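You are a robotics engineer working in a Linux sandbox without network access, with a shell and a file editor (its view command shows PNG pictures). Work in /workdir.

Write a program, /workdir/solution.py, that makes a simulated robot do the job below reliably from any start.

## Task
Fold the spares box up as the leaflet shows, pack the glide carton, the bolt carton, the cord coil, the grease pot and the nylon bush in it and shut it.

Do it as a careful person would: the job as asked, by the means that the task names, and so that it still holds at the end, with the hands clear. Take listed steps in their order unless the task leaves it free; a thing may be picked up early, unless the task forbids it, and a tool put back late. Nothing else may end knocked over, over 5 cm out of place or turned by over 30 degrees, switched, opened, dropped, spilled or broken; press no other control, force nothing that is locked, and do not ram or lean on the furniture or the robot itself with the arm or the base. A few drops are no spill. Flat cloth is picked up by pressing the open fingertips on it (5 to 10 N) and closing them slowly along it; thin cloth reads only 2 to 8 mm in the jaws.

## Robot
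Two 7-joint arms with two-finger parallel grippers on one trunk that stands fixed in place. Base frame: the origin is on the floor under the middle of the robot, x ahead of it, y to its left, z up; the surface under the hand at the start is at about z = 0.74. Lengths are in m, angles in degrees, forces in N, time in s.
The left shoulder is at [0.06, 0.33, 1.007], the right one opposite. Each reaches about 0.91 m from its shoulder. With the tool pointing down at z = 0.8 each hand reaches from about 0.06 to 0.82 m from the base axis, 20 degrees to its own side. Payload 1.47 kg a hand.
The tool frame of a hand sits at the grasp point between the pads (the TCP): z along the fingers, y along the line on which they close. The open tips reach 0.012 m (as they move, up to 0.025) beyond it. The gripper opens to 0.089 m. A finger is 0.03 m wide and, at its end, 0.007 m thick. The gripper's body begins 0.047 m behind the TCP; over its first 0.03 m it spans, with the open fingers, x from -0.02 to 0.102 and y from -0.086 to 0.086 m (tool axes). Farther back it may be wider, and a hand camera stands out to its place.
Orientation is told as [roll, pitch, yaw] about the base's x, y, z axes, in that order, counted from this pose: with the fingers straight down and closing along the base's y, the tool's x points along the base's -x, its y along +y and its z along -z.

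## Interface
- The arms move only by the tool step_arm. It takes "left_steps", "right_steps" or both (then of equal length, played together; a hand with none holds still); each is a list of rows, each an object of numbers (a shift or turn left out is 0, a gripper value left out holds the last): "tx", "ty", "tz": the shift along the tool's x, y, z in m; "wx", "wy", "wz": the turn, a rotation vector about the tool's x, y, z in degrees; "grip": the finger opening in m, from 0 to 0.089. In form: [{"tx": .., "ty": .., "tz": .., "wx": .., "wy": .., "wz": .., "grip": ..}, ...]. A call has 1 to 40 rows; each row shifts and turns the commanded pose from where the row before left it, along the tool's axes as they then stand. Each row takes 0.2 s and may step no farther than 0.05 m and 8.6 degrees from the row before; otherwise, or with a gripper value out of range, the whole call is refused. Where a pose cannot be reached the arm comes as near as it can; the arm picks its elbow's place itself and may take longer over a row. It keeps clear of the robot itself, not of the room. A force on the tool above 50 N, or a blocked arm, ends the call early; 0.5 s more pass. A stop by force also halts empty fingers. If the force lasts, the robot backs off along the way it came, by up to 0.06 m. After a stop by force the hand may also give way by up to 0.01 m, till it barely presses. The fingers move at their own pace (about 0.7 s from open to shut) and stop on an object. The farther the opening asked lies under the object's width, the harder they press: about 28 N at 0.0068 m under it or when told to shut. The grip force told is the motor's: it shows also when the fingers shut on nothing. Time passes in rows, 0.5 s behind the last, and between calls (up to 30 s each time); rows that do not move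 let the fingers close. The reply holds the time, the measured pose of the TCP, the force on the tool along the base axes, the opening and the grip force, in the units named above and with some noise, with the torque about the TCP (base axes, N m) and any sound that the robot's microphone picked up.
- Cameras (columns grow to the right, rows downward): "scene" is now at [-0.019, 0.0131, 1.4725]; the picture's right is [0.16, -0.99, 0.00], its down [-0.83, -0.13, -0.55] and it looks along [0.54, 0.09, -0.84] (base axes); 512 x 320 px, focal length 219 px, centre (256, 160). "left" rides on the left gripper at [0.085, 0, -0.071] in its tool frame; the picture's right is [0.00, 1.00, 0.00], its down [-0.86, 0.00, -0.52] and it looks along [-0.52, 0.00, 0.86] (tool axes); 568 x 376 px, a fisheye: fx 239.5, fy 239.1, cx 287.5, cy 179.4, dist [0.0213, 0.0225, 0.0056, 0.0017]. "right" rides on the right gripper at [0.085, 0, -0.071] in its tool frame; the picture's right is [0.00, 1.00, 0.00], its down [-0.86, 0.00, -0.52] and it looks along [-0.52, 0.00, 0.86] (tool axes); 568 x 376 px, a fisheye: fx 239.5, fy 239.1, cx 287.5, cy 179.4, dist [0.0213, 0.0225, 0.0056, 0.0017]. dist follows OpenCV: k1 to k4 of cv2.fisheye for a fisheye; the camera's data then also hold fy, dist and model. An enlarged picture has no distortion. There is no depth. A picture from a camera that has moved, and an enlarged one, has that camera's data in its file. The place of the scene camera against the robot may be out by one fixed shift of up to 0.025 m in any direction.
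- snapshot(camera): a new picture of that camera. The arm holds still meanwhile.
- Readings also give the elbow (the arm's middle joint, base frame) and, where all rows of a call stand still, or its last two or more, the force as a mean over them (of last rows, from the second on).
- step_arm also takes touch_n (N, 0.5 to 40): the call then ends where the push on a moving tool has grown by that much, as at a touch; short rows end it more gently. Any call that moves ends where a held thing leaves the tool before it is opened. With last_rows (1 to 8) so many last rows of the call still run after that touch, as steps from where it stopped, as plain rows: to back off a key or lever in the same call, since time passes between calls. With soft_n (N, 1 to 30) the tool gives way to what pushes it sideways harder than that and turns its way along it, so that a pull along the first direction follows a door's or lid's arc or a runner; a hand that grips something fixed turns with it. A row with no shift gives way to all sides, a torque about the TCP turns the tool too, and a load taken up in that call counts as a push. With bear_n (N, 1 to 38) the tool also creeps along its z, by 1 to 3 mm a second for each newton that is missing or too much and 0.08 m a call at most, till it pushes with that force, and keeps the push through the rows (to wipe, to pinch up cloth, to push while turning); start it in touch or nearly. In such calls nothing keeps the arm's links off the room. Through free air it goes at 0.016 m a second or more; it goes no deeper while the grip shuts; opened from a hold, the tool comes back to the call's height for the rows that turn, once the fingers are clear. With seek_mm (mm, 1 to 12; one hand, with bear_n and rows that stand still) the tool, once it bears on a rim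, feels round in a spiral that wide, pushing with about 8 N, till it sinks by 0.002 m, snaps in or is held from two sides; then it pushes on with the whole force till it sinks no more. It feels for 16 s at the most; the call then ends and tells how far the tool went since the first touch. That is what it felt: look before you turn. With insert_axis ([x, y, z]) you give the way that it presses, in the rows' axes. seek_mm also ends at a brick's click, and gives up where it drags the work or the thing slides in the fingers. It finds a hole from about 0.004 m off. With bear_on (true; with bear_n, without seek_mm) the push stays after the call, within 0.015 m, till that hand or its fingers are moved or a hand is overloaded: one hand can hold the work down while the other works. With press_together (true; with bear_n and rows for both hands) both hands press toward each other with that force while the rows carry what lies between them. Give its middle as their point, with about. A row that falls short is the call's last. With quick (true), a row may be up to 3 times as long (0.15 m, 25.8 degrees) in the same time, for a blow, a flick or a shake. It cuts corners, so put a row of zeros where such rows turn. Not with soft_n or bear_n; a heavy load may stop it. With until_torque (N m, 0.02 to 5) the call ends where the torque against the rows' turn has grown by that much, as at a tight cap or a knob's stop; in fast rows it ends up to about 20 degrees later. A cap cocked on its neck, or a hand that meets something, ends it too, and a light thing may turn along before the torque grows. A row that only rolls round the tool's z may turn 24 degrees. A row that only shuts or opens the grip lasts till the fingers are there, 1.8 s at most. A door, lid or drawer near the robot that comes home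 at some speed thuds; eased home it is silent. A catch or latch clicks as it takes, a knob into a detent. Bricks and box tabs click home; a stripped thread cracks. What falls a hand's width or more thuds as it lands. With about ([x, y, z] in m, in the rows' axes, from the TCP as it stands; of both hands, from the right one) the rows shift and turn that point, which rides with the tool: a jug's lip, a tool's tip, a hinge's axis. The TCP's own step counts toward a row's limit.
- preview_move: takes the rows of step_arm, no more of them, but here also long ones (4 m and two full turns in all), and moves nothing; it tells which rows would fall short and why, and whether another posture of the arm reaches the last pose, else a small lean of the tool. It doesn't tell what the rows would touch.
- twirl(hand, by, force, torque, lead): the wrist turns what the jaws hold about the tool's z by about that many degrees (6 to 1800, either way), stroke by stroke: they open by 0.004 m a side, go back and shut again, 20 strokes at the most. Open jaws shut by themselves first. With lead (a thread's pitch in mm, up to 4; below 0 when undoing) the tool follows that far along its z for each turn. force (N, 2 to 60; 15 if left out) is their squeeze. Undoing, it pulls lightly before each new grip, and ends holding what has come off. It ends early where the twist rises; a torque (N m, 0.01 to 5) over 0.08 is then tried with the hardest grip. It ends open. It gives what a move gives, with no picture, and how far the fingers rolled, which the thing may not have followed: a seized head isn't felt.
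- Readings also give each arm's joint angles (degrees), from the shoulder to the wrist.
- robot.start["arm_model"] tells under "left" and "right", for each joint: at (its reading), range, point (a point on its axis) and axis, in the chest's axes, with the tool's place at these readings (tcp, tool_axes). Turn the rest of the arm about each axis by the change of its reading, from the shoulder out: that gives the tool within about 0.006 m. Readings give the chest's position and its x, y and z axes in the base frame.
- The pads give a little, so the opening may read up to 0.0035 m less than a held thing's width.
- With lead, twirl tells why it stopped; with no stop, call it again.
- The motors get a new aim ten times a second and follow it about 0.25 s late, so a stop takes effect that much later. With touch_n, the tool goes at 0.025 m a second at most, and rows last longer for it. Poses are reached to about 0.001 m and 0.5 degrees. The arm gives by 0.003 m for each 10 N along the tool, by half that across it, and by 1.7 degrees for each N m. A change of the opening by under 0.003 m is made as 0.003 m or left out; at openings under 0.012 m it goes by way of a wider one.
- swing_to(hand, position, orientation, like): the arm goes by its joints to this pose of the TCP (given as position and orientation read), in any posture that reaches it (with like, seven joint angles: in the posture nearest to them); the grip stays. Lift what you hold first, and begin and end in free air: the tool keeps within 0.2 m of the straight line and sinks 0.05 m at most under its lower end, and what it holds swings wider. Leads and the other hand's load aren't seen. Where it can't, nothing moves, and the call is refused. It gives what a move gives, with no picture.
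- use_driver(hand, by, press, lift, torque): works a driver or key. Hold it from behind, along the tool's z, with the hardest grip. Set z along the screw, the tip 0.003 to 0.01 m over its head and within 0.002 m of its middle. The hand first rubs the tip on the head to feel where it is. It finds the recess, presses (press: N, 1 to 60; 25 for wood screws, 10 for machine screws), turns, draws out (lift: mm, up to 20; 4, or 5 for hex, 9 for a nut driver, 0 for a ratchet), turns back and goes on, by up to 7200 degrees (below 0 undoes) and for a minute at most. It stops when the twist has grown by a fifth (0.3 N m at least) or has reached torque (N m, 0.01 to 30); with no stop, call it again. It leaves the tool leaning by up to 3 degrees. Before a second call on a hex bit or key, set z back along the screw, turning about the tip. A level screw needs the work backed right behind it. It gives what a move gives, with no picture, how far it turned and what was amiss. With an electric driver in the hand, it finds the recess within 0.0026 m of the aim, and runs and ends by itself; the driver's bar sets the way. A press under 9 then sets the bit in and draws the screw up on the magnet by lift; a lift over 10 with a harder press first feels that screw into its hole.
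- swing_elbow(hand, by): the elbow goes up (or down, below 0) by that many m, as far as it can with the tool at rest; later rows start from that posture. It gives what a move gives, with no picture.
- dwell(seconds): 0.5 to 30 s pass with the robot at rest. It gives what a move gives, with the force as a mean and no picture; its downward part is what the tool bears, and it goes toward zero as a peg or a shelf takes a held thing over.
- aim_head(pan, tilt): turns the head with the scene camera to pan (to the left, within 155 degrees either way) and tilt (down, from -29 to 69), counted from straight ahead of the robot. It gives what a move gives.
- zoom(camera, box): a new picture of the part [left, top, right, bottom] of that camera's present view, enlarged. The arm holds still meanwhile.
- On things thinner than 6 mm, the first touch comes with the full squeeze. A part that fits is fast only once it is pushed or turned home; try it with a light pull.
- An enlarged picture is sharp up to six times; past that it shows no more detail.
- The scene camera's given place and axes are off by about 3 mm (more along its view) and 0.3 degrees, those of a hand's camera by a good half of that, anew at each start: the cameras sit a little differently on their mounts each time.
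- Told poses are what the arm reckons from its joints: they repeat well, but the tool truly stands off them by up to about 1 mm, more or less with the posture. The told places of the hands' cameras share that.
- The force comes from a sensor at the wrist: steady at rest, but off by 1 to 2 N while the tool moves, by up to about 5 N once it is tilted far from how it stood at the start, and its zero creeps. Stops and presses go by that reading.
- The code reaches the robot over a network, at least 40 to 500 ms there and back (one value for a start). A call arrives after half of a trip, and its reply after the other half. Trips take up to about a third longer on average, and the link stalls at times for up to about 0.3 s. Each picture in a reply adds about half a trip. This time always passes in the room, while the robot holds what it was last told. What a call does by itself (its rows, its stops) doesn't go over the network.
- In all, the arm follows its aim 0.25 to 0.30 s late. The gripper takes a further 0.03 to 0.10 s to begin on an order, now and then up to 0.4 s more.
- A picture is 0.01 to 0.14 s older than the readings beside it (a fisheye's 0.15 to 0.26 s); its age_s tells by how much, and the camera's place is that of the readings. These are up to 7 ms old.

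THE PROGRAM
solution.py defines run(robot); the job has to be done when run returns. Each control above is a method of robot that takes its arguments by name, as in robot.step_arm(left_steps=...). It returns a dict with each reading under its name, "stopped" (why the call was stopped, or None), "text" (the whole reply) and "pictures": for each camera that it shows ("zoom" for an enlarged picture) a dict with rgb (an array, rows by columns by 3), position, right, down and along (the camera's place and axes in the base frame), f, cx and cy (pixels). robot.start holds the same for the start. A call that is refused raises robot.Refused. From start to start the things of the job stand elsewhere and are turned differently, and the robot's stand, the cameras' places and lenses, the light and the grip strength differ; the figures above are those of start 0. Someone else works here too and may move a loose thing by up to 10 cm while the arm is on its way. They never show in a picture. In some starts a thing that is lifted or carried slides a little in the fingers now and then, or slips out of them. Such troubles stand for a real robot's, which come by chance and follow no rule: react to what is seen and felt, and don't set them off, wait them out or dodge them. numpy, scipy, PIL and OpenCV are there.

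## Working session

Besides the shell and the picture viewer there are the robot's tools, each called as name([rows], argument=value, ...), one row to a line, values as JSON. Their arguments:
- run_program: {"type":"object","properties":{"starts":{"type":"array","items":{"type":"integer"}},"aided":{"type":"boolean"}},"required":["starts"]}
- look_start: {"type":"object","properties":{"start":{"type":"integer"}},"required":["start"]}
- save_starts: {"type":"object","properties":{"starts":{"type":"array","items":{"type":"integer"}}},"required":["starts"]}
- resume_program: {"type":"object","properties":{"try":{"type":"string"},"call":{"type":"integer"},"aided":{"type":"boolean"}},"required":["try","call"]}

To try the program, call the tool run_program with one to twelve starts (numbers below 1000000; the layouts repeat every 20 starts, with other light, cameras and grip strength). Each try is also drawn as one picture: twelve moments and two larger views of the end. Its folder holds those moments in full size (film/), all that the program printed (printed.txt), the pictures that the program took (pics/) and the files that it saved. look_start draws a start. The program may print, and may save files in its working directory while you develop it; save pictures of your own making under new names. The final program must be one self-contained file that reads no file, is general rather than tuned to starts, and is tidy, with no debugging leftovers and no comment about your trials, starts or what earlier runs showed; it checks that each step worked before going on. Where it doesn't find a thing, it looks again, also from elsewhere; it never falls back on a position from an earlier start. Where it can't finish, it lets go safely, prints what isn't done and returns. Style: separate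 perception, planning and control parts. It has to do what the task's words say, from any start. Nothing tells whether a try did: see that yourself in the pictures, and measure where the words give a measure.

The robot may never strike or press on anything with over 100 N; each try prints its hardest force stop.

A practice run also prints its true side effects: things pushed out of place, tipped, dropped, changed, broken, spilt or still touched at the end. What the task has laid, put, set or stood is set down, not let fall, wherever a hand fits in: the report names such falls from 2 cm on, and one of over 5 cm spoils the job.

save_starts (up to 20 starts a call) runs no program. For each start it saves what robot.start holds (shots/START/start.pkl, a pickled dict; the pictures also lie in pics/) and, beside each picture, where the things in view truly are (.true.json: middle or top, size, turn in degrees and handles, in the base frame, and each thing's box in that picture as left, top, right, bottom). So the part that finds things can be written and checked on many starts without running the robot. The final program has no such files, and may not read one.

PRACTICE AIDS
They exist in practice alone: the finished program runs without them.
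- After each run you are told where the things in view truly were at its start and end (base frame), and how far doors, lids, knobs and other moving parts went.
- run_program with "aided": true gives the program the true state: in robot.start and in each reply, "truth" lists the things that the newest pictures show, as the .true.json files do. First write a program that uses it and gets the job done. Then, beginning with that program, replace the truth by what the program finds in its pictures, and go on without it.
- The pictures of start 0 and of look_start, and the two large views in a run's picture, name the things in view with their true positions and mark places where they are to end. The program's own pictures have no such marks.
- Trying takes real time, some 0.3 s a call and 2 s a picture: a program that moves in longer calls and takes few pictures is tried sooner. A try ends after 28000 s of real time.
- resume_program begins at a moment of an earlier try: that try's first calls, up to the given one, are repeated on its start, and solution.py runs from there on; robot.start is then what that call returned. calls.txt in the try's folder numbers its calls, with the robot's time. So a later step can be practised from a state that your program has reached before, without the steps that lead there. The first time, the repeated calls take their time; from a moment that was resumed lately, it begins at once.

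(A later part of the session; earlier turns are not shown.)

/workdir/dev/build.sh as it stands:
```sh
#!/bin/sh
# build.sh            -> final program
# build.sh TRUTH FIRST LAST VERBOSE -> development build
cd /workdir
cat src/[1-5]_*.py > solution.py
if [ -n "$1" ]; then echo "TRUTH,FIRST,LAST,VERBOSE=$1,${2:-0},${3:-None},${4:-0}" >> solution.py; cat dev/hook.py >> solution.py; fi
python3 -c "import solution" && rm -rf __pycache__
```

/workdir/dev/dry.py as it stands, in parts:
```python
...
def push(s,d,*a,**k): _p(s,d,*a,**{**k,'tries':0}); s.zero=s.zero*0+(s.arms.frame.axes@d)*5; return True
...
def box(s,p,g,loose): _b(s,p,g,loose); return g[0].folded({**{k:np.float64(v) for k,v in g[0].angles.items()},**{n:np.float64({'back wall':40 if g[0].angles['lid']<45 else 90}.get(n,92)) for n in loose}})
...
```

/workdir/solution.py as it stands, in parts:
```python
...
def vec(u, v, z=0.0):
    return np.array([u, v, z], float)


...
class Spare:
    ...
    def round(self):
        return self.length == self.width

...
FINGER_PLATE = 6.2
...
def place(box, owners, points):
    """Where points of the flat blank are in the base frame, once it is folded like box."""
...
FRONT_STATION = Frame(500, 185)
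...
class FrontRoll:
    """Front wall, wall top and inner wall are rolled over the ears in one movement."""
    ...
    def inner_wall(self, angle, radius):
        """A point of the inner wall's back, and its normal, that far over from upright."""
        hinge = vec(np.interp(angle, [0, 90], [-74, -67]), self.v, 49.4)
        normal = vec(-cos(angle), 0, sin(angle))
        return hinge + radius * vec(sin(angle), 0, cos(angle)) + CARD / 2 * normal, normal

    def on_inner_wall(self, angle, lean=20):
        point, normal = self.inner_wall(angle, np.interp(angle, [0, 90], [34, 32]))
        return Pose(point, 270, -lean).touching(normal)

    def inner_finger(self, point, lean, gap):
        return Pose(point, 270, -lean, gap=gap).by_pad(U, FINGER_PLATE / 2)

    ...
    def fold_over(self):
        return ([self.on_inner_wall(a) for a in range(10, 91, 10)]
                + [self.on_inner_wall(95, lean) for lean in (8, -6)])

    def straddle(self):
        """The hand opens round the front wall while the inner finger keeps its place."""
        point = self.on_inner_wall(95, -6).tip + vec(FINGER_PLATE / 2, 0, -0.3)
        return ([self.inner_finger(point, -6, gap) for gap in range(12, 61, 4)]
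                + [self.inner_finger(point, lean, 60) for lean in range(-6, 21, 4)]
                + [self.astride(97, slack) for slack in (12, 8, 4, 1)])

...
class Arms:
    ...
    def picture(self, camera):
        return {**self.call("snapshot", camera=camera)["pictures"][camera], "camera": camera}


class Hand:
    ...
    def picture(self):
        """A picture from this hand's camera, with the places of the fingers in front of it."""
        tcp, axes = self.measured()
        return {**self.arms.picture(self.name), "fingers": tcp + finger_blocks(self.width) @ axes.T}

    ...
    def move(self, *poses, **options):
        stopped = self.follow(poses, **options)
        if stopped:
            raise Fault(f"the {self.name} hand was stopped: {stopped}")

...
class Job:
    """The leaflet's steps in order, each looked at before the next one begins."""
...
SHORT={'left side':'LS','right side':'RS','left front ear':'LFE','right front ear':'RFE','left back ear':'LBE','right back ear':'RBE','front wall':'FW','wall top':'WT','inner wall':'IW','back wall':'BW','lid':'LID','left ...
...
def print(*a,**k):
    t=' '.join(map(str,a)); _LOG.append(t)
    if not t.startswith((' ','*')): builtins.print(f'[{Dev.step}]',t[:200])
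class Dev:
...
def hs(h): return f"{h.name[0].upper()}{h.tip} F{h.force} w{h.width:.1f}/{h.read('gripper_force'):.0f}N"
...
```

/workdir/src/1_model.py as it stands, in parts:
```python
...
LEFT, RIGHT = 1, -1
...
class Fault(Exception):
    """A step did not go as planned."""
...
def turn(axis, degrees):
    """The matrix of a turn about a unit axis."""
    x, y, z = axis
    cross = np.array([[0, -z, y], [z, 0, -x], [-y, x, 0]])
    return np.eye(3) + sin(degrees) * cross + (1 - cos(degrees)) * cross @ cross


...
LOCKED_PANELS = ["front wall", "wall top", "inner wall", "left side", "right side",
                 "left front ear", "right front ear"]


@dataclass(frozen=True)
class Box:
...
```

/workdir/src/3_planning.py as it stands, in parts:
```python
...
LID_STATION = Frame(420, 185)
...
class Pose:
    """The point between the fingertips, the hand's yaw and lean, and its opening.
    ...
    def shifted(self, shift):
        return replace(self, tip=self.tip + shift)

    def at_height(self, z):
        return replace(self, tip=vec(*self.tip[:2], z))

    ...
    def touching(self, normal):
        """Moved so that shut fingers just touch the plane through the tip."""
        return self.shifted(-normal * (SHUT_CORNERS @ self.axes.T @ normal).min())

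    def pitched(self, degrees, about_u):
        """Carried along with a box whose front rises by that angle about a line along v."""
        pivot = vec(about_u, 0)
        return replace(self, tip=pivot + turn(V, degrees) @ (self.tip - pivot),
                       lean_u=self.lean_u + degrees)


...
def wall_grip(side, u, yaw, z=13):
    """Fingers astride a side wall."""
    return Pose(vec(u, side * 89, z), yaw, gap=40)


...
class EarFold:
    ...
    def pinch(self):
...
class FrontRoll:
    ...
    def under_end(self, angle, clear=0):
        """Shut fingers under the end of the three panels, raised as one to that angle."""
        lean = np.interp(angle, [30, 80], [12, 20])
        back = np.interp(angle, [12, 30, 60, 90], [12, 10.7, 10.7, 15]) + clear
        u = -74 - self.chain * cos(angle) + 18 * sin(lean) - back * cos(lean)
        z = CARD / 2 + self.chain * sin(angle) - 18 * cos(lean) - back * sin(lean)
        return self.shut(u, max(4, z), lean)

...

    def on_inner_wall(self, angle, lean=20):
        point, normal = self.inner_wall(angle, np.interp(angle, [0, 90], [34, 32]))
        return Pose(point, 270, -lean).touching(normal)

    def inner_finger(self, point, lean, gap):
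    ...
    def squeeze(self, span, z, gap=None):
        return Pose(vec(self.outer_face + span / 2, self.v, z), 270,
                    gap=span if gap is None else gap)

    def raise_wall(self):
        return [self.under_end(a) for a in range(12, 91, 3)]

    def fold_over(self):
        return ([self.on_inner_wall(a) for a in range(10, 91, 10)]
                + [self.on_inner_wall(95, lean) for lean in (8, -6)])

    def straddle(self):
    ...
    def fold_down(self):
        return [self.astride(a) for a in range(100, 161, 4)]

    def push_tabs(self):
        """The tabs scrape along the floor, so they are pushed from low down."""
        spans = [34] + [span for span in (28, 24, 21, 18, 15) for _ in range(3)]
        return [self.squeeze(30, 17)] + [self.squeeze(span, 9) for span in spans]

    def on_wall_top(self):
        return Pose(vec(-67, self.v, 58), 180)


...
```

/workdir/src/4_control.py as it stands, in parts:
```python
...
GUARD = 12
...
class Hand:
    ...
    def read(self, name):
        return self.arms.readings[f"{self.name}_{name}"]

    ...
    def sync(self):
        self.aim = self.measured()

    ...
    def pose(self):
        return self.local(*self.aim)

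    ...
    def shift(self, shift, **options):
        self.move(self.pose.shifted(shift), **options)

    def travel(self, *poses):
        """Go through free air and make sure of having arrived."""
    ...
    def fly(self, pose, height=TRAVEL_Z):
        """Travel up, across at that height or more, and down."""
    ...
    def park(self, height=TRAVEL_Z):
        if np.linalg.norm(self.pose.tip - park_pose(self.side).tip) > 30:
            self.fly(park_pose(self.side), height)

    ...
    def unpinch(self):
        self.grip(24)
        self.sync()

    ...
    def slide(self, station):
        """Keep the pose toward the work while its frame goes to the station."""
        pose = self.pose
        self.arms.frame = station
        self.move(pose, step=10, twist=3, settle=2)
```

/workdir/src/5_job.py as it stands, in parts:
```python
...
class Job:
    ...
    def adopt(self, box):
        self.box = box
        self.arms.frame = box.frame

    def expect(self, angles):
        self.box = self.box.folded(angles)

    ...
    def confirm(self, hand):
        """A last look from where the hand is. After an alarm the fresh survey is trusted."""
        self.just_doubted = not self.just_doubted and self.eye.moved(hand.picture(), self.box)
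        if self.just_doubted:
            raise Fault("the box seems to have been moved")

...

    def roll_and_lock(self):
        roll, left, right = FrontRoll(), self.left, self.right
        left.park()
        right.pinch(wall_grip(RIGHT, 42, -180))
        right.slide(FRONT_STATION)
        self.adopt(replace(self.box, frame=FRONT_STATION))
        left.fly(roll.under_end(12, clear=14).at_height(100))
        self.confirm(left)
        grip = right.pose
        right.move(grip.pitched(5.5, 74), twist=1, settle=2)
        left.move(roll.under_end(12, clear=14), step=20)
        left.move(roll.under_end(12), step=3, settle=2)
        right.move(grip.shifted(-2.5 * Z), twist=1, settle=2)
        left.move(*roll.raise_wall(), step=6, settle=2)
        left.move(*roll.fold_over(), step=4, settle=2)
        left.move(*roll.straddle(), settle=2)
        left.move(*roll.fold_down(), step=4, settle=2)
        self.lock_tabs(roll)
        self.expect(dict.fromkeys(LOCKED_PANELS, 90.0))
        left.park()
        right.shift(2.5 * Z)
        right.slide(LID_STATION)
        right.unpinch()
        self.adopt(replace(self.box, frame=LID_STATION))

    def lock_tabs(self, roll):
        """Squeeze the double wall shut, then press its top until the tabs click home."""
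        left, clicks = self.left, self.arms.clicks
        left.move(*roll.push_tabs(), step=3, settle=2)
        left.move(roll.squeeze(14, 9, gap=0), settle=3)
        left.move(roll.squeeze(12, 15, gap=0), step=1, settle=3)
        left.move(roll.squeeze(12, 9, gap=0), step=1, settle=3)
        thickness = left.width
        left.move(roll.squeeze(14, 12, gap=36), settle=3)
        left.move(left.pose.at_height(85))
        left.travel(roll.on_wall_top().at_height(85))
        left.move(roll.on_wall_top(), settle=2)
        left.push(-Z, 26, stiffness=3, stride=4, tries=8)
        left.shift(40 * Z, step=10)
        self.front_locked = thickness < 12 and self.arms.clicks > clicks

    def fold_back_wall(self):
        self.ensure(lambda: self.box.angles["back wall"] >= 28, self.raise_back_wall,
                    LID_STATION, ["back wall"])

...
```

```bash
cd /workdir && cat > dev/probe1.py <<'EOF'

def run(robot):
    job=Dev.job=Job(robot); a=job.arms; a.frame=FRONT_STATION; L,R=job.left,job.right; L.gap=R.gap=0; roll=FrontRoll(); ims=[]
    def look(tag):
        q=a.picture('left')['rgb']
        T=Dev.T; b=T['spares box']
        print('>',tag,hs(L),{SHORT[k]:round(T['spares box '+k]['now']) for k in ('front wall','wall top','inner wall')})
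        ims.append(q[40:340,100:480])
    L.move(*roll.fold_over(), step=4, settle=2); look('over')
    S=roll.straddle()
    for i,j in ((0,1),(1,3),(3,6),(6,9),(9,13),(13,16),(16,20),(20,24)):
        L.move(*S[i:j], settle=2); look(f's{j}')
    cv2.imwrite('probe.png',np.vstack([np.hstack(ims[k:k+3]) for k in (0,3,6)])[...,::-1])
EOF
sh dev/build.sh 0 0 None 0 && cat dev/probe1.py >> solution.py
```

```text
(no output)
```

resume_program(try="051_start10", call=149, aided=true)

```text
start 10: the program ran to its end; ended at 511 s after 19 calls; force stops 0; side effects: spares box right side is still touched; spares box inner is still touched; picture: runs/053_start10/film.png
truly, at the start (base frame, m): spares box middle [0.514, 0.196, 0.741], turned -92.0 degrees; glide carton middle [0.501, -0.052, 0.759], turned -87.0 degrees; spares box inside top [0.516, 0.196, 0.743], turned -92.0 degrees; bolt carton middle [0.506, -0.145, 0.759], turned -87.0 degrees; cord coil middle [0.589, -0.092, 0.758], turned -87.0 degrees; grease pot middle [0.416, -0.057, 0.759], turned -87.0 degrees; nylon bush middle [0.421, -0.147, 0.759], turned -87.0 degrees; spares box front wall middle [0.416, 0.199, 0.741], turned to -0.0 degrees (shut 90.0, open 0.0); spares box wall top middle [0.389, 0.2, 0.741], turned to -0.0 degrees (shut 90.0, open 0.0); spares box inner wall middle [0.362, 0.201, 0.741], turned to 0.0 degrees (shut 90.0, open 0.0); spares box right front ear middle [0.411, 0.089, 0.741], turned to -0.0 degrees (shut 90.0, open 0.0); spares box left front ear middle [0.418, 0.31, 0.741], turned to -0.0 degrees (shut 90.0, open 0.0); spares board middle [0.504, -0.097, 0.744], turned -87.0 degrees; spares box right side middle [0.511, 0.086, 0.741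], turned to 0.0 degrees (shut 90.0, open 0.0); spares box left side middle [0.517, 0.307, 0.741], turned to 0.0 degrees (shut 90.0, open 0.0); spares box back wall middle [0.613, 0.193, 0.741], turned to -0.0 degrees (shut 90.0, open 0.0)
truly, at the end (base frame, m): spares box middle [0.503, 0.184, 0.742], turned -91.0 degrees; glide carton middle [0.501, -0.052, 0.759], turned -87.0 degrees; spares box inside top [0.505, 0.184, 0.743], turned -91.0 degrees; bolt carton middle [0.506, -0.145, 0.759], turned -87.0 degrees; cord coil middle [0.589, -0.092, 0.758], turned -87.0 degrees; grease pot middle [0.416, -0.057, 0.759], turned -87.0 degrees; nylon bush middle [0.421, -0.147, 0.759], turned -87.0 degrees; spares box inner wall middle [0.427, 0.185, 0.792], turned to 25.0 degrees (shut 90.0, open 0.0); spares box right back ear middle [0.568, 0.123, 0.765], turned to 101.0 degrees (shut 90.0, open 0.0); spares box right side middle [0.502, 0.098, 0.766], turned to 90.0 degrees (shut 90.0, open 0.0); spares box wall top middle [0.402, 0.186, 0.782], turned to 84.5 degrees (shut 90.0, open 0.0); spares box front wall middle [0.414, 0.186, 0.761], turned to 52.3 degrees (shut 90.0, open 0.0); spares box left front ear middle [0.437, 0.247, 0.77], turned to 98.2 degrees (shut 90.0, open 0.0); spares box right front ear middle [0.434, 0.128, 0.766], turned to 95.5 degrees (shut 90.0, open 0.0); spares box left side middle [0.504, 0.275, 0.765], turned to 81.0 degrees (shut 90.0, open 0.0); spares box back wall middle [0.601, 0.183, 0.742], turned to -0.0 degrees (shut 90.0, open 0.0)
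truly, parts that move: spares box front wall turns from 90 (shut) to 0 (open) degrees: -0 at the start, -0 to 90.9 on the way, 52.3 at the end; spares box wall top turns from 90 (shut) to 0 (open) degrees: -0 at the start, -0 to 90.2 on the way, 84.5 at the end; spares box inner wall turns from 90 (shut) to 0 (open) degrees: 0 at the start, 0 to 37.6 on the way, 25 at the end; spares box right front ear turns from 90 (shut) to 0 (open) degrees: -0 at the start, -0 to 101.1 on the way, 95.5 at the end; spares box left front ear turns from 90 (shut) to 0 (open) degrees: -0 at the start, -0 to 108.5 on the way, 98.2 at the end; spares box right side turns from 90 (shut) to 0 (open) degrees: 0 at the start, 0 to 90.2 on the way, 90 at the end; spares box left side turns from 90 (shut) to 0 (open) degrees: 0 at the start, 0 to 85.4 on the way, 81 at the end; spares box back wall turns from 90 (shut) to 0 (open) degrees: -0 at the start, -0 to -0 on the way, -0 at the end
[] > over L[-32.2  19.2  50.8] F[-0.4 -1.4  3.9] w0.0/22N {'FW': 91, 'WT': 58, 'IW': 38}
[] > s1 L[-36.1  19.6  51.8] F[2.7 0.3 4. ] w12.9/2N {'FW': 80, 'WT': 67, 'IW': 38}
[] > s3 L[-40.7  19.6  51.6] F[1.4 0.4 3.3] w20.0/0N {'FW': 77, 'WT': 67, 'IW': 37}
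[] > s6 L[-48.7  19.5  52. ] F[0.5 0.2 2.7] w33.3/0N {'FW': 70, 'WT': 68, 'IW': 35}
[] > s9 L[-53.9  19.5  52.6] F[-0.1  0.2  2.7] w45.5/0N {'FW': 60, 'WT': 68, 'IW': 34}
[] > s13 L[-62.7  19.6  53.1] F[-0.7  0.5  3.5] w60.7/1N {'FW': 45, 'WT': 66, 'IW': 30}
[] > s16 L[-63.9  19.7  48.2] F[-1.7  0.7  4.2] w60.3/1N {'FW': 36, 'WT': 79, 'IW': 32}
[] > s20 L[-61.5  18.9  38.1] F[-1.7 -0.2  2.7] w62.5/1N {'FW': 51, 'WT': 90, 'IW': 24}
[] > s24 L[-53.2  19.5  38.9] F[-0.9 -0.1  3.5] w50.3/0N {'FW': 52, 'WT': 84, 'IW': 25}
```

View /workdir/runs/053_start10/probe.png

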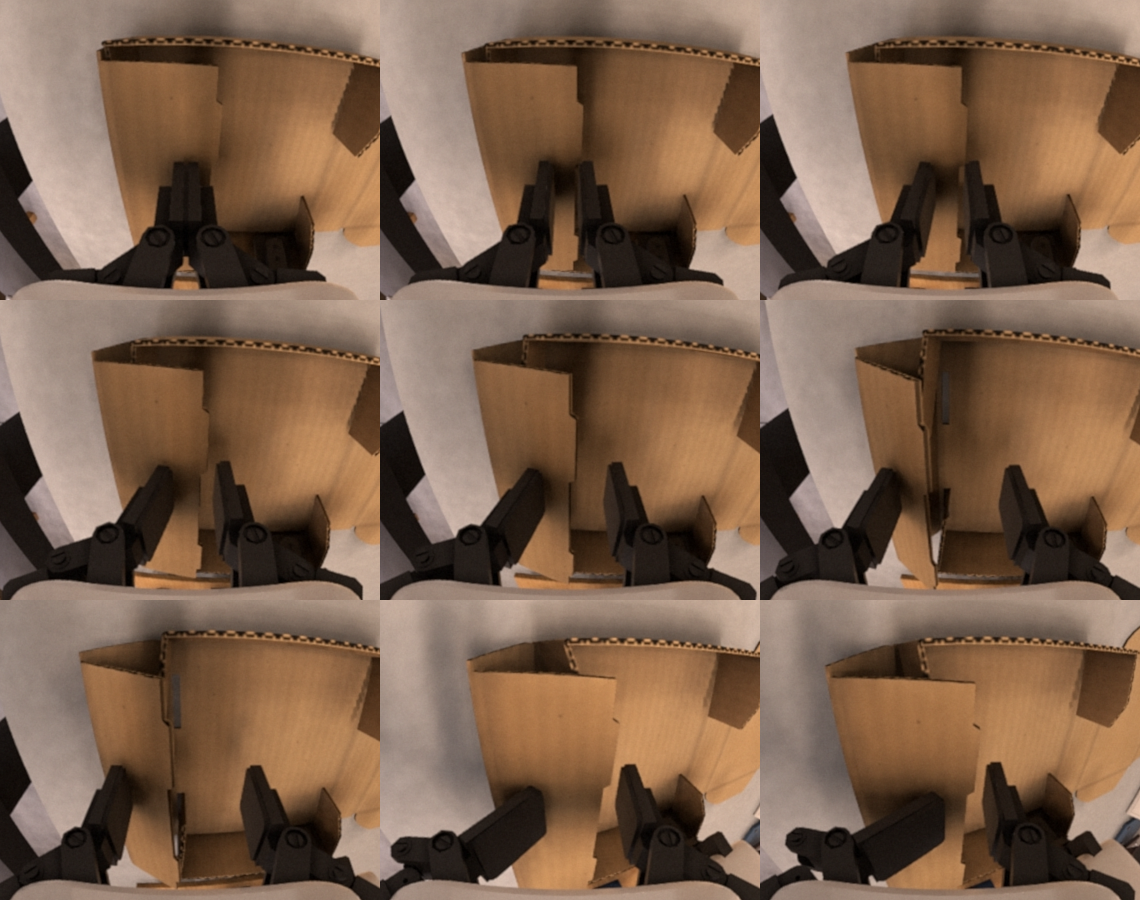

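```bash
cd /workdir && python3 - <<'EOF'
import sys; sys.path.insert(0,'dev'); from ed import sub
sub(3,'''        point, normal = self.inner_wall(angle, np.interp(angle, [0, 90], [34, 32]))
''','''        point, normal = self.inner_wall(angle, np.interp(angle, [0, 50, 85], [34, 33, 28]))
''')
sub(3,'''        return ([self.on_inner_wall(a) for a in range(10, 91, 10)]
                + [self.on_inner_wall(95, lean) for lean in (8, -6)])
''','''        return ([self.on_inner_wall(a) for a in range(10, 81, 10)]
                + [self.on_inner_wall(85, lean) for lean in (8, -6)])
''')
sub(3,'''        """The hand opens round the front wall while the inner finger keeps its place."""
        point = self.on_inner_wall(95, -6).tip + vec(FINGER_PLATE / 2, 0, -0.3)
        return ([self.inner_finger(point, -6, gap) for gap in range(12, 61, 4)]
                + [self.inner_finger(point, lean, 60) for lean in range(-6, 21, 4)]
''','''        """The hand opens round the front wall. Only the inner finger touches the card."""
        point = self.on_inner_wall(85, -6).tip + vec(FINGER_PLATE / 2 + 3, 0, -0.3)
        return ([self.inner_finger(point, -6, gap) for gap in range(12, 69, 4)]
                + [self.inner_finger(point, lean, 68) for lean in range(-6, 21, 4)]
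''')
EOF
sed -i 's/((0,1),(1,3),(3,6),(6,9),(9,13),(13,16),(16,20),(20,24))/((0,1),(1,3),(3,8),(8,15),(15,18),(18,22),(22,26))/; s/^    cv2.imwrite/    L.move(*roll.fold_down(), step=4, settle=2); look("down")\n    cv2.imwrite/' dev/probe1.py
sh dev/build.sh 0 0 None 0 && cat dev/probe1.py >> solution.py
```

```text
(no output)
```

resume_program(try="051_start10", call=149, aided=true)

```text
start 10: the program ran to its end; ended at 511 s after 18 calls; force stops 0; side effects: spares box front is still touched; spares box inner is still touched; spares box right side is still touched; picture: runs/054_start10/film.png
truly, at the start (base frame, m): spares box middle [0.514, 0.196, 0.741], turned -92.0 degrees; glide carton middle [0.501, -0.052, 0.759], turned -87.0 degrees; spares box inside top [0.516, 0.196, 0.743], turned -92.0 degrees; bolt carton middle [0.506, -0.145, 0.759], turned -87.0 degrees; cord coil middle [0.589, -0.092, 0.758], turned -87.0 degrees; grease pot middle [0.416, -0.057, 0.759], turned -87.0 degrees; nylon bush middle [0.421, -0.147, 0.759], turned -87.0 degrees; spares box front wall middle [0.416, 0.199, 0.741], turned to -0.0 degrees (shut 90.0, open 0.0); spares box wall top middle [0.389, 0.2, 0.741], turned to -0.0 degrees (shut 90.0, open 0.0); spares box inner wall middle [0.362, 0.201, 0.741], turned to 0.0 degrees (shut 90.0, open 0.0); spares box right front ear middle [0.411, 0.089, 0.741], turned to -0.0 degrees (shut 90.0, open 0.0); spares box left front ear middle [0.418, 0.31, 0.741], turned to -0.0 degrees (shut 90.0, open 0.0); spares board middle [0.504, -0.097, 0.744], turned -87.0 degrees; spares box right side middle [0.511, 0.086, 0.741], turned to 0.0 degrees (shut 90.0, open 0.0); spares box left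 side middle [0.517, 0.307, 0.741], turned to 0.0 degrees (shut 90.0, open 0.0); spares box back wall middle [0.613, 0.193, 0.741], turned to -0.0 degrees (shut 90.0, open 0.0)
truly, at the end (base frame, m): spares box middle [0.5, 0.185, 0.741], turned -90.0 degrees; glide carton middle [0.501, -0.052, 0.759], turned -87.0 degrees; spares box inside top [0.502, 0.185, 0.743], turned -90.0 degrees; bolt carton middle [0.506, -0.145, 0.759], turned -87.0 degrees; cord coil middle [0.589, -0.092, 0.758], turned -87.0 degrees; grease pot middle [0.416, -0.057, 0.759], turned -87.0 degrees; nylon bush middle [0.421, -0.147, 0.759], turned -87.0 degrees; spares box wall top middle [0.43, 0.185, 0.789], turned to 97.8 degrees (shut 90.0, open 0.0); spares box inner wall middle [0.443, 0.185, 0.767], turned to 57.9 degrees (shut 90.0, open 0.0); spares box front wall middle [0.426, 0.185, 0.766], turned to 89.9 degrees (shut 90.0, open 0.0); spares box right back ear middle [0.566, 0.125, 0.765], turned to 101.0 degrees (shut 90.0, open 0.0); spares box right side middle [0.5, 0.099, 0.766], turned to 90.3 degrees (shut 90.0, open 0.0); spares box right front ear middle [0.43, 0.128, 0.765], turned to 90.8 degrees (shut 90.0, open 0.0); spares box left side middle [0.5, 0.271, 0.766], turned to 90.7 degrees (shut 90.0, open 0.0); spares box back wall middle [0.599, 0.185, 0.741], turned to 0.0 degrees (shut 90.0, open 0.0); spares box left back ear middle [0.568, 0.244, 0.765], turned to 96.1 degrees (shut 90.0, open 0.0)
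truly, parts that move: spares box front wall turns from 90 (shut) to 0 (open) degrees: -0 at the start, -0 to 91 on the way, 89.9 at the end; spares box wall top turns from 90 (shut) to 0 (open) degrees: -0 at the start, -0 to 97.8 on the way, 97.8 at the end; spares box inner wall turns from 90 (shut) to 0 (open) degrees: 0 at the start, 0 to 57.9 on the way, 57.9 at the end; spares box right front ear turns from 90 (shut) to 0 (open) degrees: -0 at the start, -0 to 102.8 on the way, 90.8 at the end; spares box left front ear turns from 90 (shut) to 0 (open) degrees: -0 at the start, -0 to 99.9 on the way, 91.1 at the end; spares box right side turns from 90 (shut) to 0 (open) degrees: 0 at the start, 0 to 90.3 on the way, 90.3 at the end; spares box left side turns from 90 (shut) to 0 (open) degrees: 0 at the start, 0 to 90.7 on the way, 90.7 at the end; spares box back wall turns from 90 (shut) to 0 (open) degrees: -0 at the start, -0 to -0 on the way, 0 at the end
[] > over L[-38.   19.4  57.1] F[-0.8 -0.2  3.1] w0.0/20N {'FW': 91, 'WT': 64, 'IW': 19}
[] > s1 L[-40.   19.7  56.7] F[-0.9  0.2  2.8] w11.8/0N {'FW': 91, 'WT': 66, 'IW': 18}
[] > s3 L[-44.1  19.7  57.5] F[-0.8  0.6  2.5] w20.4/0N {'FW': 91, 'WT': 67, 'IW': 17}
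[] > s8 L[-54.6  19.8  58.1] F[-0.5 -0.1  2.6] w40.3/0N {'FW': 91, 'WT': 68, 'IW': 16}
[] > s15 L[-68.5  20.2  59.2] F[-0.2  0.8  2.7] w68.8/1N {'FW': 91, 'WT': 69, 'IW': 16}
[] > s18 L[-69.9  20.   54. ] F[-0.4  0.3  2.2] w68.4/1N {'FW': 91, 'WT': 69, 'IW': 16}
[] > s22 L[-67.5  20.8  44.4] F[-0.2  1.2  2.9] w68.8/2N {'FW': 91, 'WT': 69, 'IW': 15}
[] > s26 L[-53.3  19.7  39.1] F[-1.  -0.2  1.8] w48.5/1N {'FW': 91, 'WT': 80, 'IW': 16}
[] > down L[-64.2  19.7  20.6] F[0.3 1.3 2.7] w21.8/3N {'FW': 90, 'WT': 98, 'IW': 58}
```

View /workdir/runs/054_start10/probe.png

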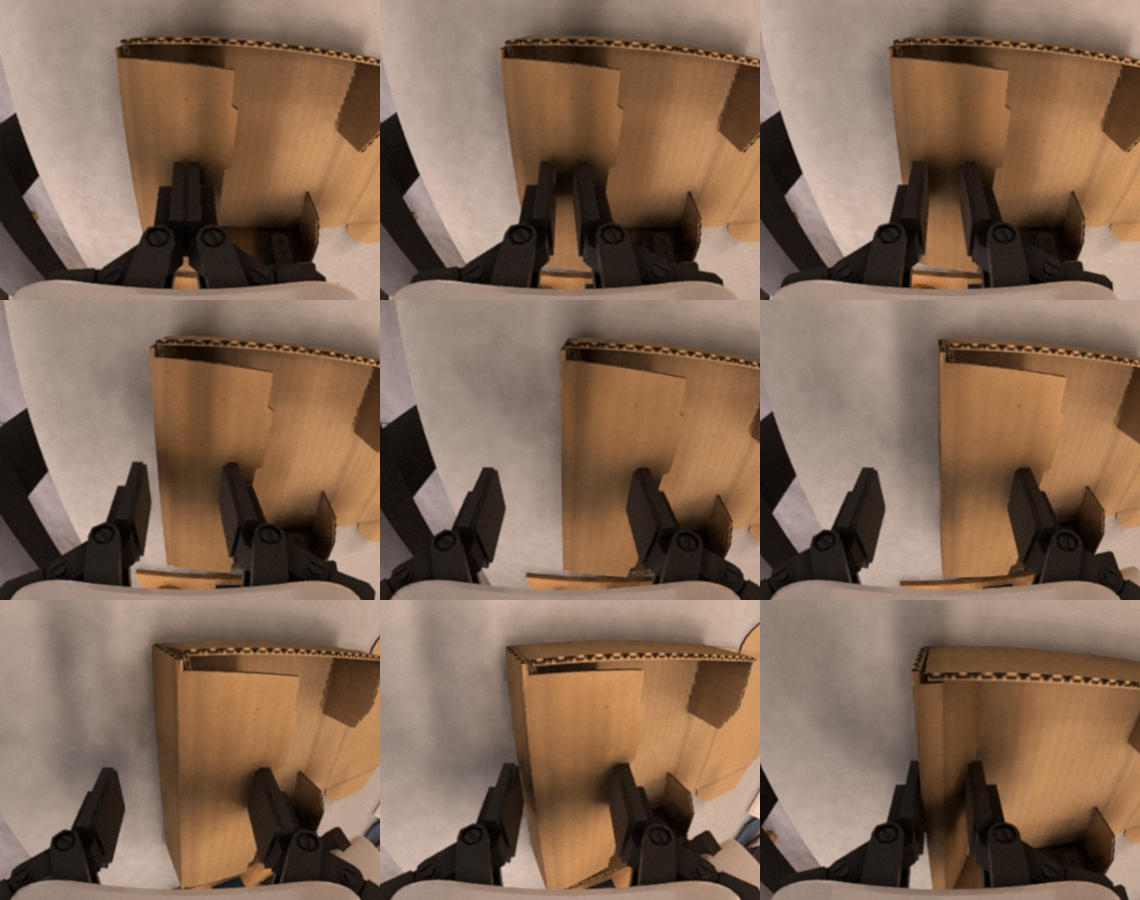

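```bash
cd /workdir && for s in 1 10; do echo "== $s"; awk '/\* roll and lock/{p=1} /\* fold up the back/{p=0} p' runs/051_start$s/log.txt | head -62 | cut -c1-150; done; grep -h "heard" runs/051_start*/log.txt | cut -c1-100
```

```text
== 1
* roll and lock the front wall
    mv 143 R[ 42.8 -88.4  12.4] F[-0.  -0.1  0.3] w40.0/0N
    mv 144 R[ 42.8 -85.8  11.8] F[-0.1  0.1  0.1] w2.8/25N
    mv 145 R[ 42.4 -86.3  11.7] F[0.2 0.1 0. ] w2.8/26N
  slid R[ 42.4 -86.3  11.7] F[0.2 0.1 0. ] w2.8/26N
    mv 148 R[ 44.4 -86.   15.7] F[-0.1 -0.1  0.6] w2.8/25N
    mv 149 L[-192.5   19.     4. ] F[-0.1 -0.2  0. ] w0.0/22N
    mv 150 L[-179.9   20.3    3.1] F[-2.9  0.4 -0.5] w0.0/23N
    mv 151 R[ 43.7 -86.1  11.8] F[ 1.8 -0.4  2.7] w2.8/25N
    mv 152 L[-81.5  20.3  78.9] F[-1.7 -0.1  0.5] w0.0/23N
    mv 153 L[-32.2  18.6  50.3] F[-0.8 -1.5  3.9] w0.0/22N
    mv 154 L[-53.3  19.9  37.6] F[-2.   1.3 -0.3] w48.7/3N
    mv 155 L[-64.3  19.   20.2] F[-2.7  0.2  5. ] w22.4/4N
    mv 156 L[-66.4  19.4   8.8] F[1.9 0.5 1.7] w20.4/16N
    mv 157 L[-68.6  19.4   9.5] F[-1.5  0.3  4.2] w15.1/22N
    mv 158 L[-70.1  20.1  13.1] F[-2.  -0.2 -5.9] w9.2/23N
    mv 159 L[-67.8  19.1   9.6] F[-4.2  1.1  1.3] w9.2/23N
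    mv 160 L[-67.5  19.6  11.3] F[ 0.  -0.3 -0.5] w36.4/0N
    mv 161 L[-67.4  20.   84.4] F[-0.3 -0.2 -0.4] w36.4/0N
    mv 163 L[-67.1  19.6  57.9] F[ 0.2 -0.1 -0.2] w0.0/21N
    mv 164 L[-67.1  19.4  54.1] F[ 0.  -0.3 -0.3] w0.0/21N
   165 ['heard: click, click']
    mv 165 L[-66.6  19.6  51.8] F[-1.   0.8  5.6] w0.0/22N
    mv 166 L[-65.8  19.5  51.1] F[-4.3  2.2 15. ] w0.0/22N
    mv 167 L[-65.5  19.5  50.6] F[-9.   4.4 25.4] w0.0/22N
  push True L[-65.5  19.5  50.6] F[-9.   4.4 25.4] w0.0/22N
    mv 168 L[-66.4  19.5  82.3] F[-0.3  0.2 -0.1] w0.0/21N
    mv 170 R[ 42.6 -85.5  11.7] F[ 0.9 -0.1  2.1] w2.8/24N
    mv 171 R[ 42.8 -85.9  12.6] F[ 0.2 -0.3 -0.2] w2.8/25N
  slid R[ 42.8 -85.9  12.6] F[ 0.2 -0.3 -0.2] w2.8/25N
    mv 172 R[ 42.9 -85.9  12.3] F[ 0.1 -0.1  0.2] w24.1/0N
  grip (24,) R[ 42.9 -85.9  12.3] F[ 0.1 -0.1  0.2] w24.1/0N
  swing left [11.599999999999994, 0, 0, 110, 0, 70, 95.1] [6.2, -7.1, 11.2, 118.5, 1.5, 68.3, 106.7]
  [176 489s] (420.1,185.7,0.0) LS90 RS90 LFE90 RFE90 LBE95 RBE97 FW89 WT90 IW90 ag0.98
     truth (421.0,185.8,0.0) LS89 RS90 LFE90 RFE90 LBE95 RBE97 FW89 WT89 IW90
== 10
* roll and lock the front wall
    mv 140 R[ 41.5 -89.2  14. ] F[ 0.2 -0.1  0. ] w40.0/0N
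    mv 141 R[ 41.5 -86.4  14.1] F[ 0.2 -0.   0.4] w3.0/24N
    mv 142 R[ 41.9 -87.   14. ] F[ 0.1 -0.1  0.1] w3.0/25N
  slid R[ 41.9 -87.   14. ] F[ 0.1 -0.1  0.1] w3.0/25N
    mv 145 R[ 43.4 -86.6  17.2] F[0.4 0.5 0.9] w3.0/25N
    mv 146 L[-191.6   20.2    3.7] F[ 0.4  0.  -0.3] w0.0/21N
    mv 147 L[-179.4   20.3    2.5] F[-3.1  0.8  0. ] w0.0/20N
    mv 148 R[ 43.9 -87.6  14.2] F[ 2.7 -0.2  3.3] w3.3/25N
    mv 149 L[-81.1  20.1  78.4] F[-1.3 -0.8  0.2] w0.0/20N
    mv 150 L[-31.5  18.6  50. ] F[ 0.3 -1.2  3.9] w0.0/22N
    mv 151 L[-51.8  18.9  38.5] F[-1.  -0.9  4. ] w51.1/4N
    mv 152 L[-62.5  18.7  20. ] F[ 0.8 -0.2  3.4] w34.0/13N
    mv 155 L[-67.   19.7  10.5] F[1.8 1.5 6.5] w30.7/9N
    mv 156 L[-67.5  19.7  10.7] F[1.2 0.8 6.8] w30.7/8N
    mv 157 L[-69.7  19.9  14.3] F[0.3 1.  2.2] w30.0/12N
    mv 158 L[-67.1  19.8  12.9] F[ 0.9  1.7 10.3] w30.0/12N
    mv 159 L[-68.3  19.8  13. ] F[-0.1  1.4  4.7] w40.3/1N
    mv 160 L[-69.   20.   84.5] F[0.4 0.  0. ] w36.6/0N
    mv 162 L[-67.2  20.4  57.9] F[0.1 0.2 0.3] w0.0/22N
    mv 163 L[-67.3  20.3  53.7] F[ 0.   0.2 -0.1] w0.0/22N
    mv 164 L[-67.   20.   50.4] F[0.2 0.2 0.1] w0.0/22N
    mv 165 L[-67.   20.   46.4] F[0.  0.1 0.4] w0.0/22N
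    mv 166 L[-66.9  21.2  42. ] F[-0.1  0.1  0.1] w0.0/22N
    mv 167 L[-67.1  20.7  37.9] F[-0.2  0.1  0.3] w0.0/22N
    mv 168 L[-67.   20.6  33.7] F[-0.1  0.1  0.1] w0.0/22N
    mv 169 L[-66.7  20.5  29.7] F[0.1 0.  0. ] w0.0/22N
    mv 170 L[-67.6  20.2  26.2] F[ 0.1 -0.1  0. ] w0.0/22N
  push False L[-67.6  20.2  26.2] F[ 0.1 -0.1  0. ] w0.0/22N
    mv 171 L[-67.   20.7  65.8] F[ 0.   0.  -0.1] w0.0/22N
    mv 173 R[ 42.7 -85.9  13.9] F[-0.8  0.1  2.7] w3.0/24N
    mv 174 R[ 42.  -86.5  13.8] F[ 0.1 -0.1  2.9] w3.0/25N
  slid R[ 42.  -86.5  13.8] F[ 0.1 -0.1  2.9] w3.0/25N
    mv 175 R[ 42.2 -86.5  12.5] F[ 0.3  0.4 -0.1] w24.1/0N
  grip (24,) R[ 42.2 -86.5  12.5] F[ 0.3  0.4 -0.1] w24.1/0N
  swing left [14.7, 0, 0, 110, 0, 70, 101.5] [14.6, -6.6, 3.0, 117.7, 0.6, 68.9, 107.3]
  [179 560s] (420.3,183.6,0.3) LS73 RS81 LFE99 RFE95 LBE96 RBE103 FW91 ag0.72
     truth (420.0,185.3,-0.1) LS80 RS78 LFE95 RFE96 LBE96 RBE101 FW46 WT51 IW18
    mv 181 L[ 0.8 89.7 24.3] F[-0.2  0.   0. ] w40.0/0N
    mv 182 L[ 1.3 86.7 24.7] F[ 0.3  0.1 -0.1] w3.0/25N
    mv 183 L[ 0.8 86.3 24.7] F[-0.1  0.1 -0.1] w3.0/25N
  slid L[ 0.8 86.3 24.7] F[-0.1  0.1 -0.1] w3.0/25N
    mv 184 L[ 0.8 86.2 24.4] F[-0.3 -0.1 -0.1] w24.1/0N
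  grip (24,) L[ 0.8 86.2 24.4] F[-0.3 -0.1 -0.1] w24.1/0N
  [187 584s] (459.5,179.0,-0.2) LS73 RS81 LFE99 RFE95 LBE96 RBE103 FW91 ag0.69
     truth (459.3,179.6,-0.4) LS80 RS78 LFE95 RFE95 LBE96 RBE101 FW46 WT51 IW18
    mv 190 R[ 42.6 -88.6  12. ] F[0.1 0.  0.4] w40.0/0N
    mv 191 R[ 42.5 -86.1  11.9] F[-0.2  0.2  0.4] w3.0/25N
    mv 192 R[ 42.2 -86.6  12.2] F[ 0.  -0.1  0.3] w3.0/24N
  slid R[ 42.2 -86.6  12.2] F[ 0.  -0.1  0.3] w3.0/24N
    mv 195 R[ 44.4 -85.9  15.5] F[0.  0.1 0.8] w3.0/25N
    mv 196 L[-193.2   19.     3.3] F[ 0.1 -0.1  0. ] w0.0/23N
    mv 197 L[-178.4   19.8    3.9] F[ 0.  -0.2 -0.2] w0.0/23N
    mv 198 R[ 43.  -86.1  12.1] F[1.  0.5 3.2] w3.0/25N
    mv 199 L[-81.4  19.8  79. ] F[-0.1 -0.3  0.1] w0.0/23N
    mv 200 L[-34.   19.7  48.2] F[-0.3  0.5  1.3] w0.0/22N
    mv 203 L[-54.   19.2  38.3] F[-1.  -2.4  4.6] w49.6/1N
    mv 204 L[-61.6  19.1  23.4] F[ 3.  -0.1 10. ] w33.7/17N
    mv 205 L[-65.1  19.6  11.3] F[ 1.5 -1.3  5.5] w30.0/11N
    mv 206 L[-66.2  19.3  11.6] F[0.8 0.1 6.9] w30.0/11N
    mv 207 L[-69.   19.7  14.9] F[-0.1 -0.1  1.3] w30.0/11N
    mv 208 L[-65.8  19.8  12.4] F[1.1 0.  8. ] w30.0/11N
   165 ['heard: click, click']
   163 ['heard: click, click']
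   165 ['heard: click, click']
   168 ['heard: click, click']
   166 ['heard: click, click']
```

```bash
cd /workdir && python3 - <<'EOF'
import sys; sys.path.insert(0,'dev'); from ed import sub
sub(3,'''    def on_inner_wall(self, angle, lean=20):
        point, normal = self.inner_wall(angle, np.interp(angle, [0, 50, 85], [34, 33, 28]))
        return Pose(point, 270, -lean).touching(normal)
''','''    def on_inner_wall(self, angle, lean=20, sag=0):
        """Shut fingers on the inner wall, with the front wall `sag` short of upright."""
        point, normal = self.inner_wall(angle, np.interp(angle, [0, 50, 85], [34, 33, 28]))
        hinge, swing = vec(-74, 0), turn(V, -sag)
        return Pose(hinge + swing @ (point - hinge), 270, -lean).touching(swing @ normal)
''')
sub(3,'''        return [self.under_end(a) for a in range(12, 91, 3)]

    def fold_over(self):
        return ([self.on_inner_wall(a) for a in range(10, 81, 10)]
                + [self.on_inner_wall(85, lean) for lean in (8, -6)])
''','''        return ([self.under_end(a) for a in range(12, 91, 3)]
                + [self.on_inner_wall(a) for a in range(10, 71, 5)])

    def raise_curl(self):
        """The way for panels that have been rolled once and have sprung back."""
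        return [self.on_inner_wall(70, sag=sag) for sag in range(96, -1, -6)]

    def fold_over(self):
        return [self.on_inner_wall(80)] + [self.on_inner_wall(85, lean) for lean in (8, -6)]
''')
sub(1,'''                 "left front ear", "right front ear"]
''','''                 "left front ear", "right front ear"]
# How the front rests when it is rolled over but not locked.
CURLED_FRONT = {"front wall": 45.0, "wall top": 52.0, "inner wall": 20.0}
''')
s=open('src/5_job.py').read()
i=s.index('    def roll_and_lock(self):'); j=s.index('    def fold_back_wall(self):')
s=s[:i]+'''    def roll_and_lock(self):
        """The right hand holds the box by its side wall while the left one works."""
        roll, left, right = FrontRoll(), self.left, self.right
        standing = self.box.angles["front wall"] > 75
        left.park()
        right.pinch(wall_grip(RIGHT, 42, -180))
        right.slide(FRONT_STATION)
        self.adopt(replace(self.box, frame=FRONT_STATION))
        if standing:
            left.fly(roll.squeeze(30, 100, gap=50))
            left.move(roll.squeeze(30, 17, gap=50), step=5, touch_n=GUARD)
        else:
            self.raise_front(roll)
            self.fold_front_down(roll)
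        self.lock_tabs(roll)
        self.front_locked = standing or self.arms.clicks >= 2
        self.expect(dict.fromkeys(LOCKED_PANELS, 90.0))
        left.park()
        right.sync()
        right.slide(LID_STATION)
        right.unpinch()
        self.adopt(replace(self.box, frame=LID_STATION))

    def raise_front(self, roll):
        """The box is tipped so that the fingers get under the flat front."""
        left, right, grip = self.left, self.right, self.right.pose
        curled = self.box.angles["wall top"] > 25
        path = roll.raise_curl() if curled else roll.raise_wall()
        left.fly(path[0].shifted(-14 * U).at_height(100))
        self.confirm(left)
        if not curled:
            right.move(grip.pitched(5.5, 74), twist=1, settle=2)
        left.move(path[0].shifted(-14 * U), step=20)
        left.move(path[0], step=3, settle=2)
        right.move(grip.shifted(-2.5 * Z), twist=1, settle=2)
        left.move(*path, step=6)

    def fold_front_down(self, roll):
        left = self.left
        self.expect(CURLED_FRONT)
        left.move(*roll.fold_over(), step=4, settle=2)
        left.move(*roll.straddle(), settle=2)
        left.move(*roll.fold_down(), step=4, settle=2)
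        if left.width > left.gap + 6:
            raise Fault("the front wall has slipped from the fingers")

    def lock_tabs(self, roll):
        """Squeeze the double wall shut, then press its top until the tabs click home."""
        left = self.left
        left.move(*roll.push_tabs(), step=3, settle=2)
        left.move(roll.squeeze(14, 9, gap=0), settle=3)
        left.move(roll.squeeze(12, 15, gap=0), step=1, settle=3)
        left.move(roll.squeeze(12, 9, gap=0), step=1, settle=3)
        if not 6 < left.width < 12:
            raise Fault("the double wall is not shut between the fingers")
        left.move(roll.squeeze(14, 12, gap=36), settle=3)
        left.move(left.pose.at_height(85))
        left.travel(roll.on_wall_top().at_height(85))
        left.move(roll.on_wall_top(), settle=2)
        left.push(-Z, 26, stiffness=3, stride=4, tries=6)
        left.shift(40 * Z, step=10)

'''+s[j:]
open('src/5_job.py','w').write(s)
EOF
grep -n "clear" src/3_planning.py; cat dev/dry.py | head -60
```

```text
228:    def under_end(self, angle, clear=0):
231:        back = np.interp(angle, [12, 30, 60, 90], [12, 10.7, 10.7, 15]) + clear
# offline dry run of solution.py against a kinematic stand-in: catches Python errors and illegal rows only
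import sys,pickle,os,numpy as np; sys.path.insert(0,'/workdir'); sys.dont_write_bytecode=True; os.chdir('/tmp')
import solution as S
from scipy.spatial.transform import Rotation as R
st=pickle.load(open('/workdir/shots/4/start.pkl','rb'))
from scipy.spatial import cKDTree
def blk(x,y,z): return np.array([(a,b,c) for a in np.linspace(*x,max(2,int((x[1]-x[0])/10))) for b in np.linspace(*y,max(2,int((y[1]-y[0])/10))) for c in np.linspace(*z,max(2,int((z[1]-z[0])/10)))])
BODY=np.concatenate([blk((-37,37),(-50,50),(-150,-47)),blk((-60,-35),(-25,25),(-118,-80)),blk((37,110),(-22,22),(-98,-62)),[(52*np.cos(a),52*np.sin(a),z) for a in np.arange(0,6.28,.3) for z in range(-330,-150,12)]])
def cloud(p,A,g):
    g*=1000; f=[blk((-15,15),sorted((s*g/2,s*(g/2+12))),(-16,24)) for s in(1,-1)]+[blk((-15,15),(-45-g*.45,45+g*.45),(-47,-35))]
    return p*1000+np.concatenate([BODY]+f)@A.T
NEAR={}
def check(s,h,p,A):
    o='left' if h=='right' else 'right'
    if np.linalg.norm(p-s.r[o+'_position'])>.3: return
    B=R.from_euler('xyz',s.r[o+'_orientation'],degrees=True).as_matrix()@S.TOOL_DOWN
    d=cKDTree(cloud(np.array(s.r[o+'_position']),B,s.r[o+'_grip_width'])).query(cloud(p,A,s.r[h+'_grip_width']),distance_upper_bound=60)[0].min()
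    if d<45:
        import traceback; f=[x for x in traceback.extract_stack() if x.name in vars(S.Job)][-1]; k=(S.Dev.step,f.name,f.line[:60]); NEAR[k]=min(NEAR.get(k,99),round(d))
class Rb:
    class Refused(Exception): pass
    def __init__(s): s.start=dict(st); s.r={k:v for k,v in st.items() if k not in('pictures','truth')}; s.r.update(stopped=None,text=''); s.n=0
    def step_arm(s,**k):
        for h in('left','right'):
            rows=k.get(h+'_steps',[]); assert len(rows)<=40
            p=np.array(s.r[h+'_position']); A=R.from_euler('xyz',s.r[h+'_orientation'],degrees=True).as_matrix()@S.TOOL_DOWN
            for w in rows:
                t=np.array([w.get(x,0) for x in('tx','ty','tz')]); o=[w.get(x,0) for x in('wx','wy','wz')]
                assert np.linalg.norm(t)<=.05 and np.linalg.norm(o)<=8.6 and 0<=w.get('grip',0)<=.089
                p=p+A@t; A=A@R.from_rotvec(o,degrees=True).as_matrix(); s.r['clock']+=.2
                if 'near' in sys.argv: check(s,h,p,A)
                if 'grip' in w: s.r[h+'_grip_width']=max(w['grip'],.002)
            s.r[h+'_position']=list(p); s.r[h+'_orientation']=list(R.from_matrix(A@S.TOOL_DOWN).as_euler('xyz',degrees=True))
        s.r['clock']+=.7; return {**s.r,'text':'heard: click'}
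    def dwell(s,seconds): s.r['clock']+=seconds; return dict(s.r)
    def aim_head(s,**k): return dict(s.r)
    def swing_to(s,**k): return dict(s.r)
    def snapshot(s,camera): return dict(text='',stopped=None,pictures={camera:st['pictures'][camera]})
H,E,J=S.Hand,S.Eye,S.Job
H.press=lambda s,n:None
_p=H.push
def push(s,d,*a,**k): _p(s,d,*a,**{**k,'tries':0}); s.zero=s.zero*0+(s.arms.frame.axes@d)*5; return True
H.push=push
_g=H.grip
def grip(s,gap):
    shut=gap<s.gap; _g(s,gap)
    for d in (s.arms.readings,rb.r): d[s.name+'_gripper_force']=28*shut
    if shut: s.arms.readings[s.name+'_grip_width']=(gap+7)/1000
H.grip=grip; H.gripping=property(lambda s:s.read('gripper_force')>4)
E.calibrate=lambda s,*a:True
_b,_m,_s=E.box,E.moved,E.spare
def box(s,p,g,loose): _b(s,p,g,loose); return g[0].folded({**{k:np.float64(v) for k,v in g[0].angles.items()},**{n:np.float64({'back wall':40 if g[0].angles['lid']<45 else 90}.get(n,92)) for n in loose}})
E.box=box; E.moved=lambda s,*a:_m(s,*a) and False
inside=set()
def spare(s,sp,p,c,r,b):
    _s(s,sp,p,c,r,b)
    if sp in inside: return S.Sighting(S.Frame(*b.frame.to_base(S.vec(*sp.slot))[:2],90),2.8)
    return S.Sighting(S.Frame(400+40*S.SPARES.index(sp),-100,90),9.)
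E.spare=spare; _a=E.spare_again; E.spare_again=lambda s,sp,p,l:_a(s,sp,p,l) and l or l
_ps=J.pack_spare
```

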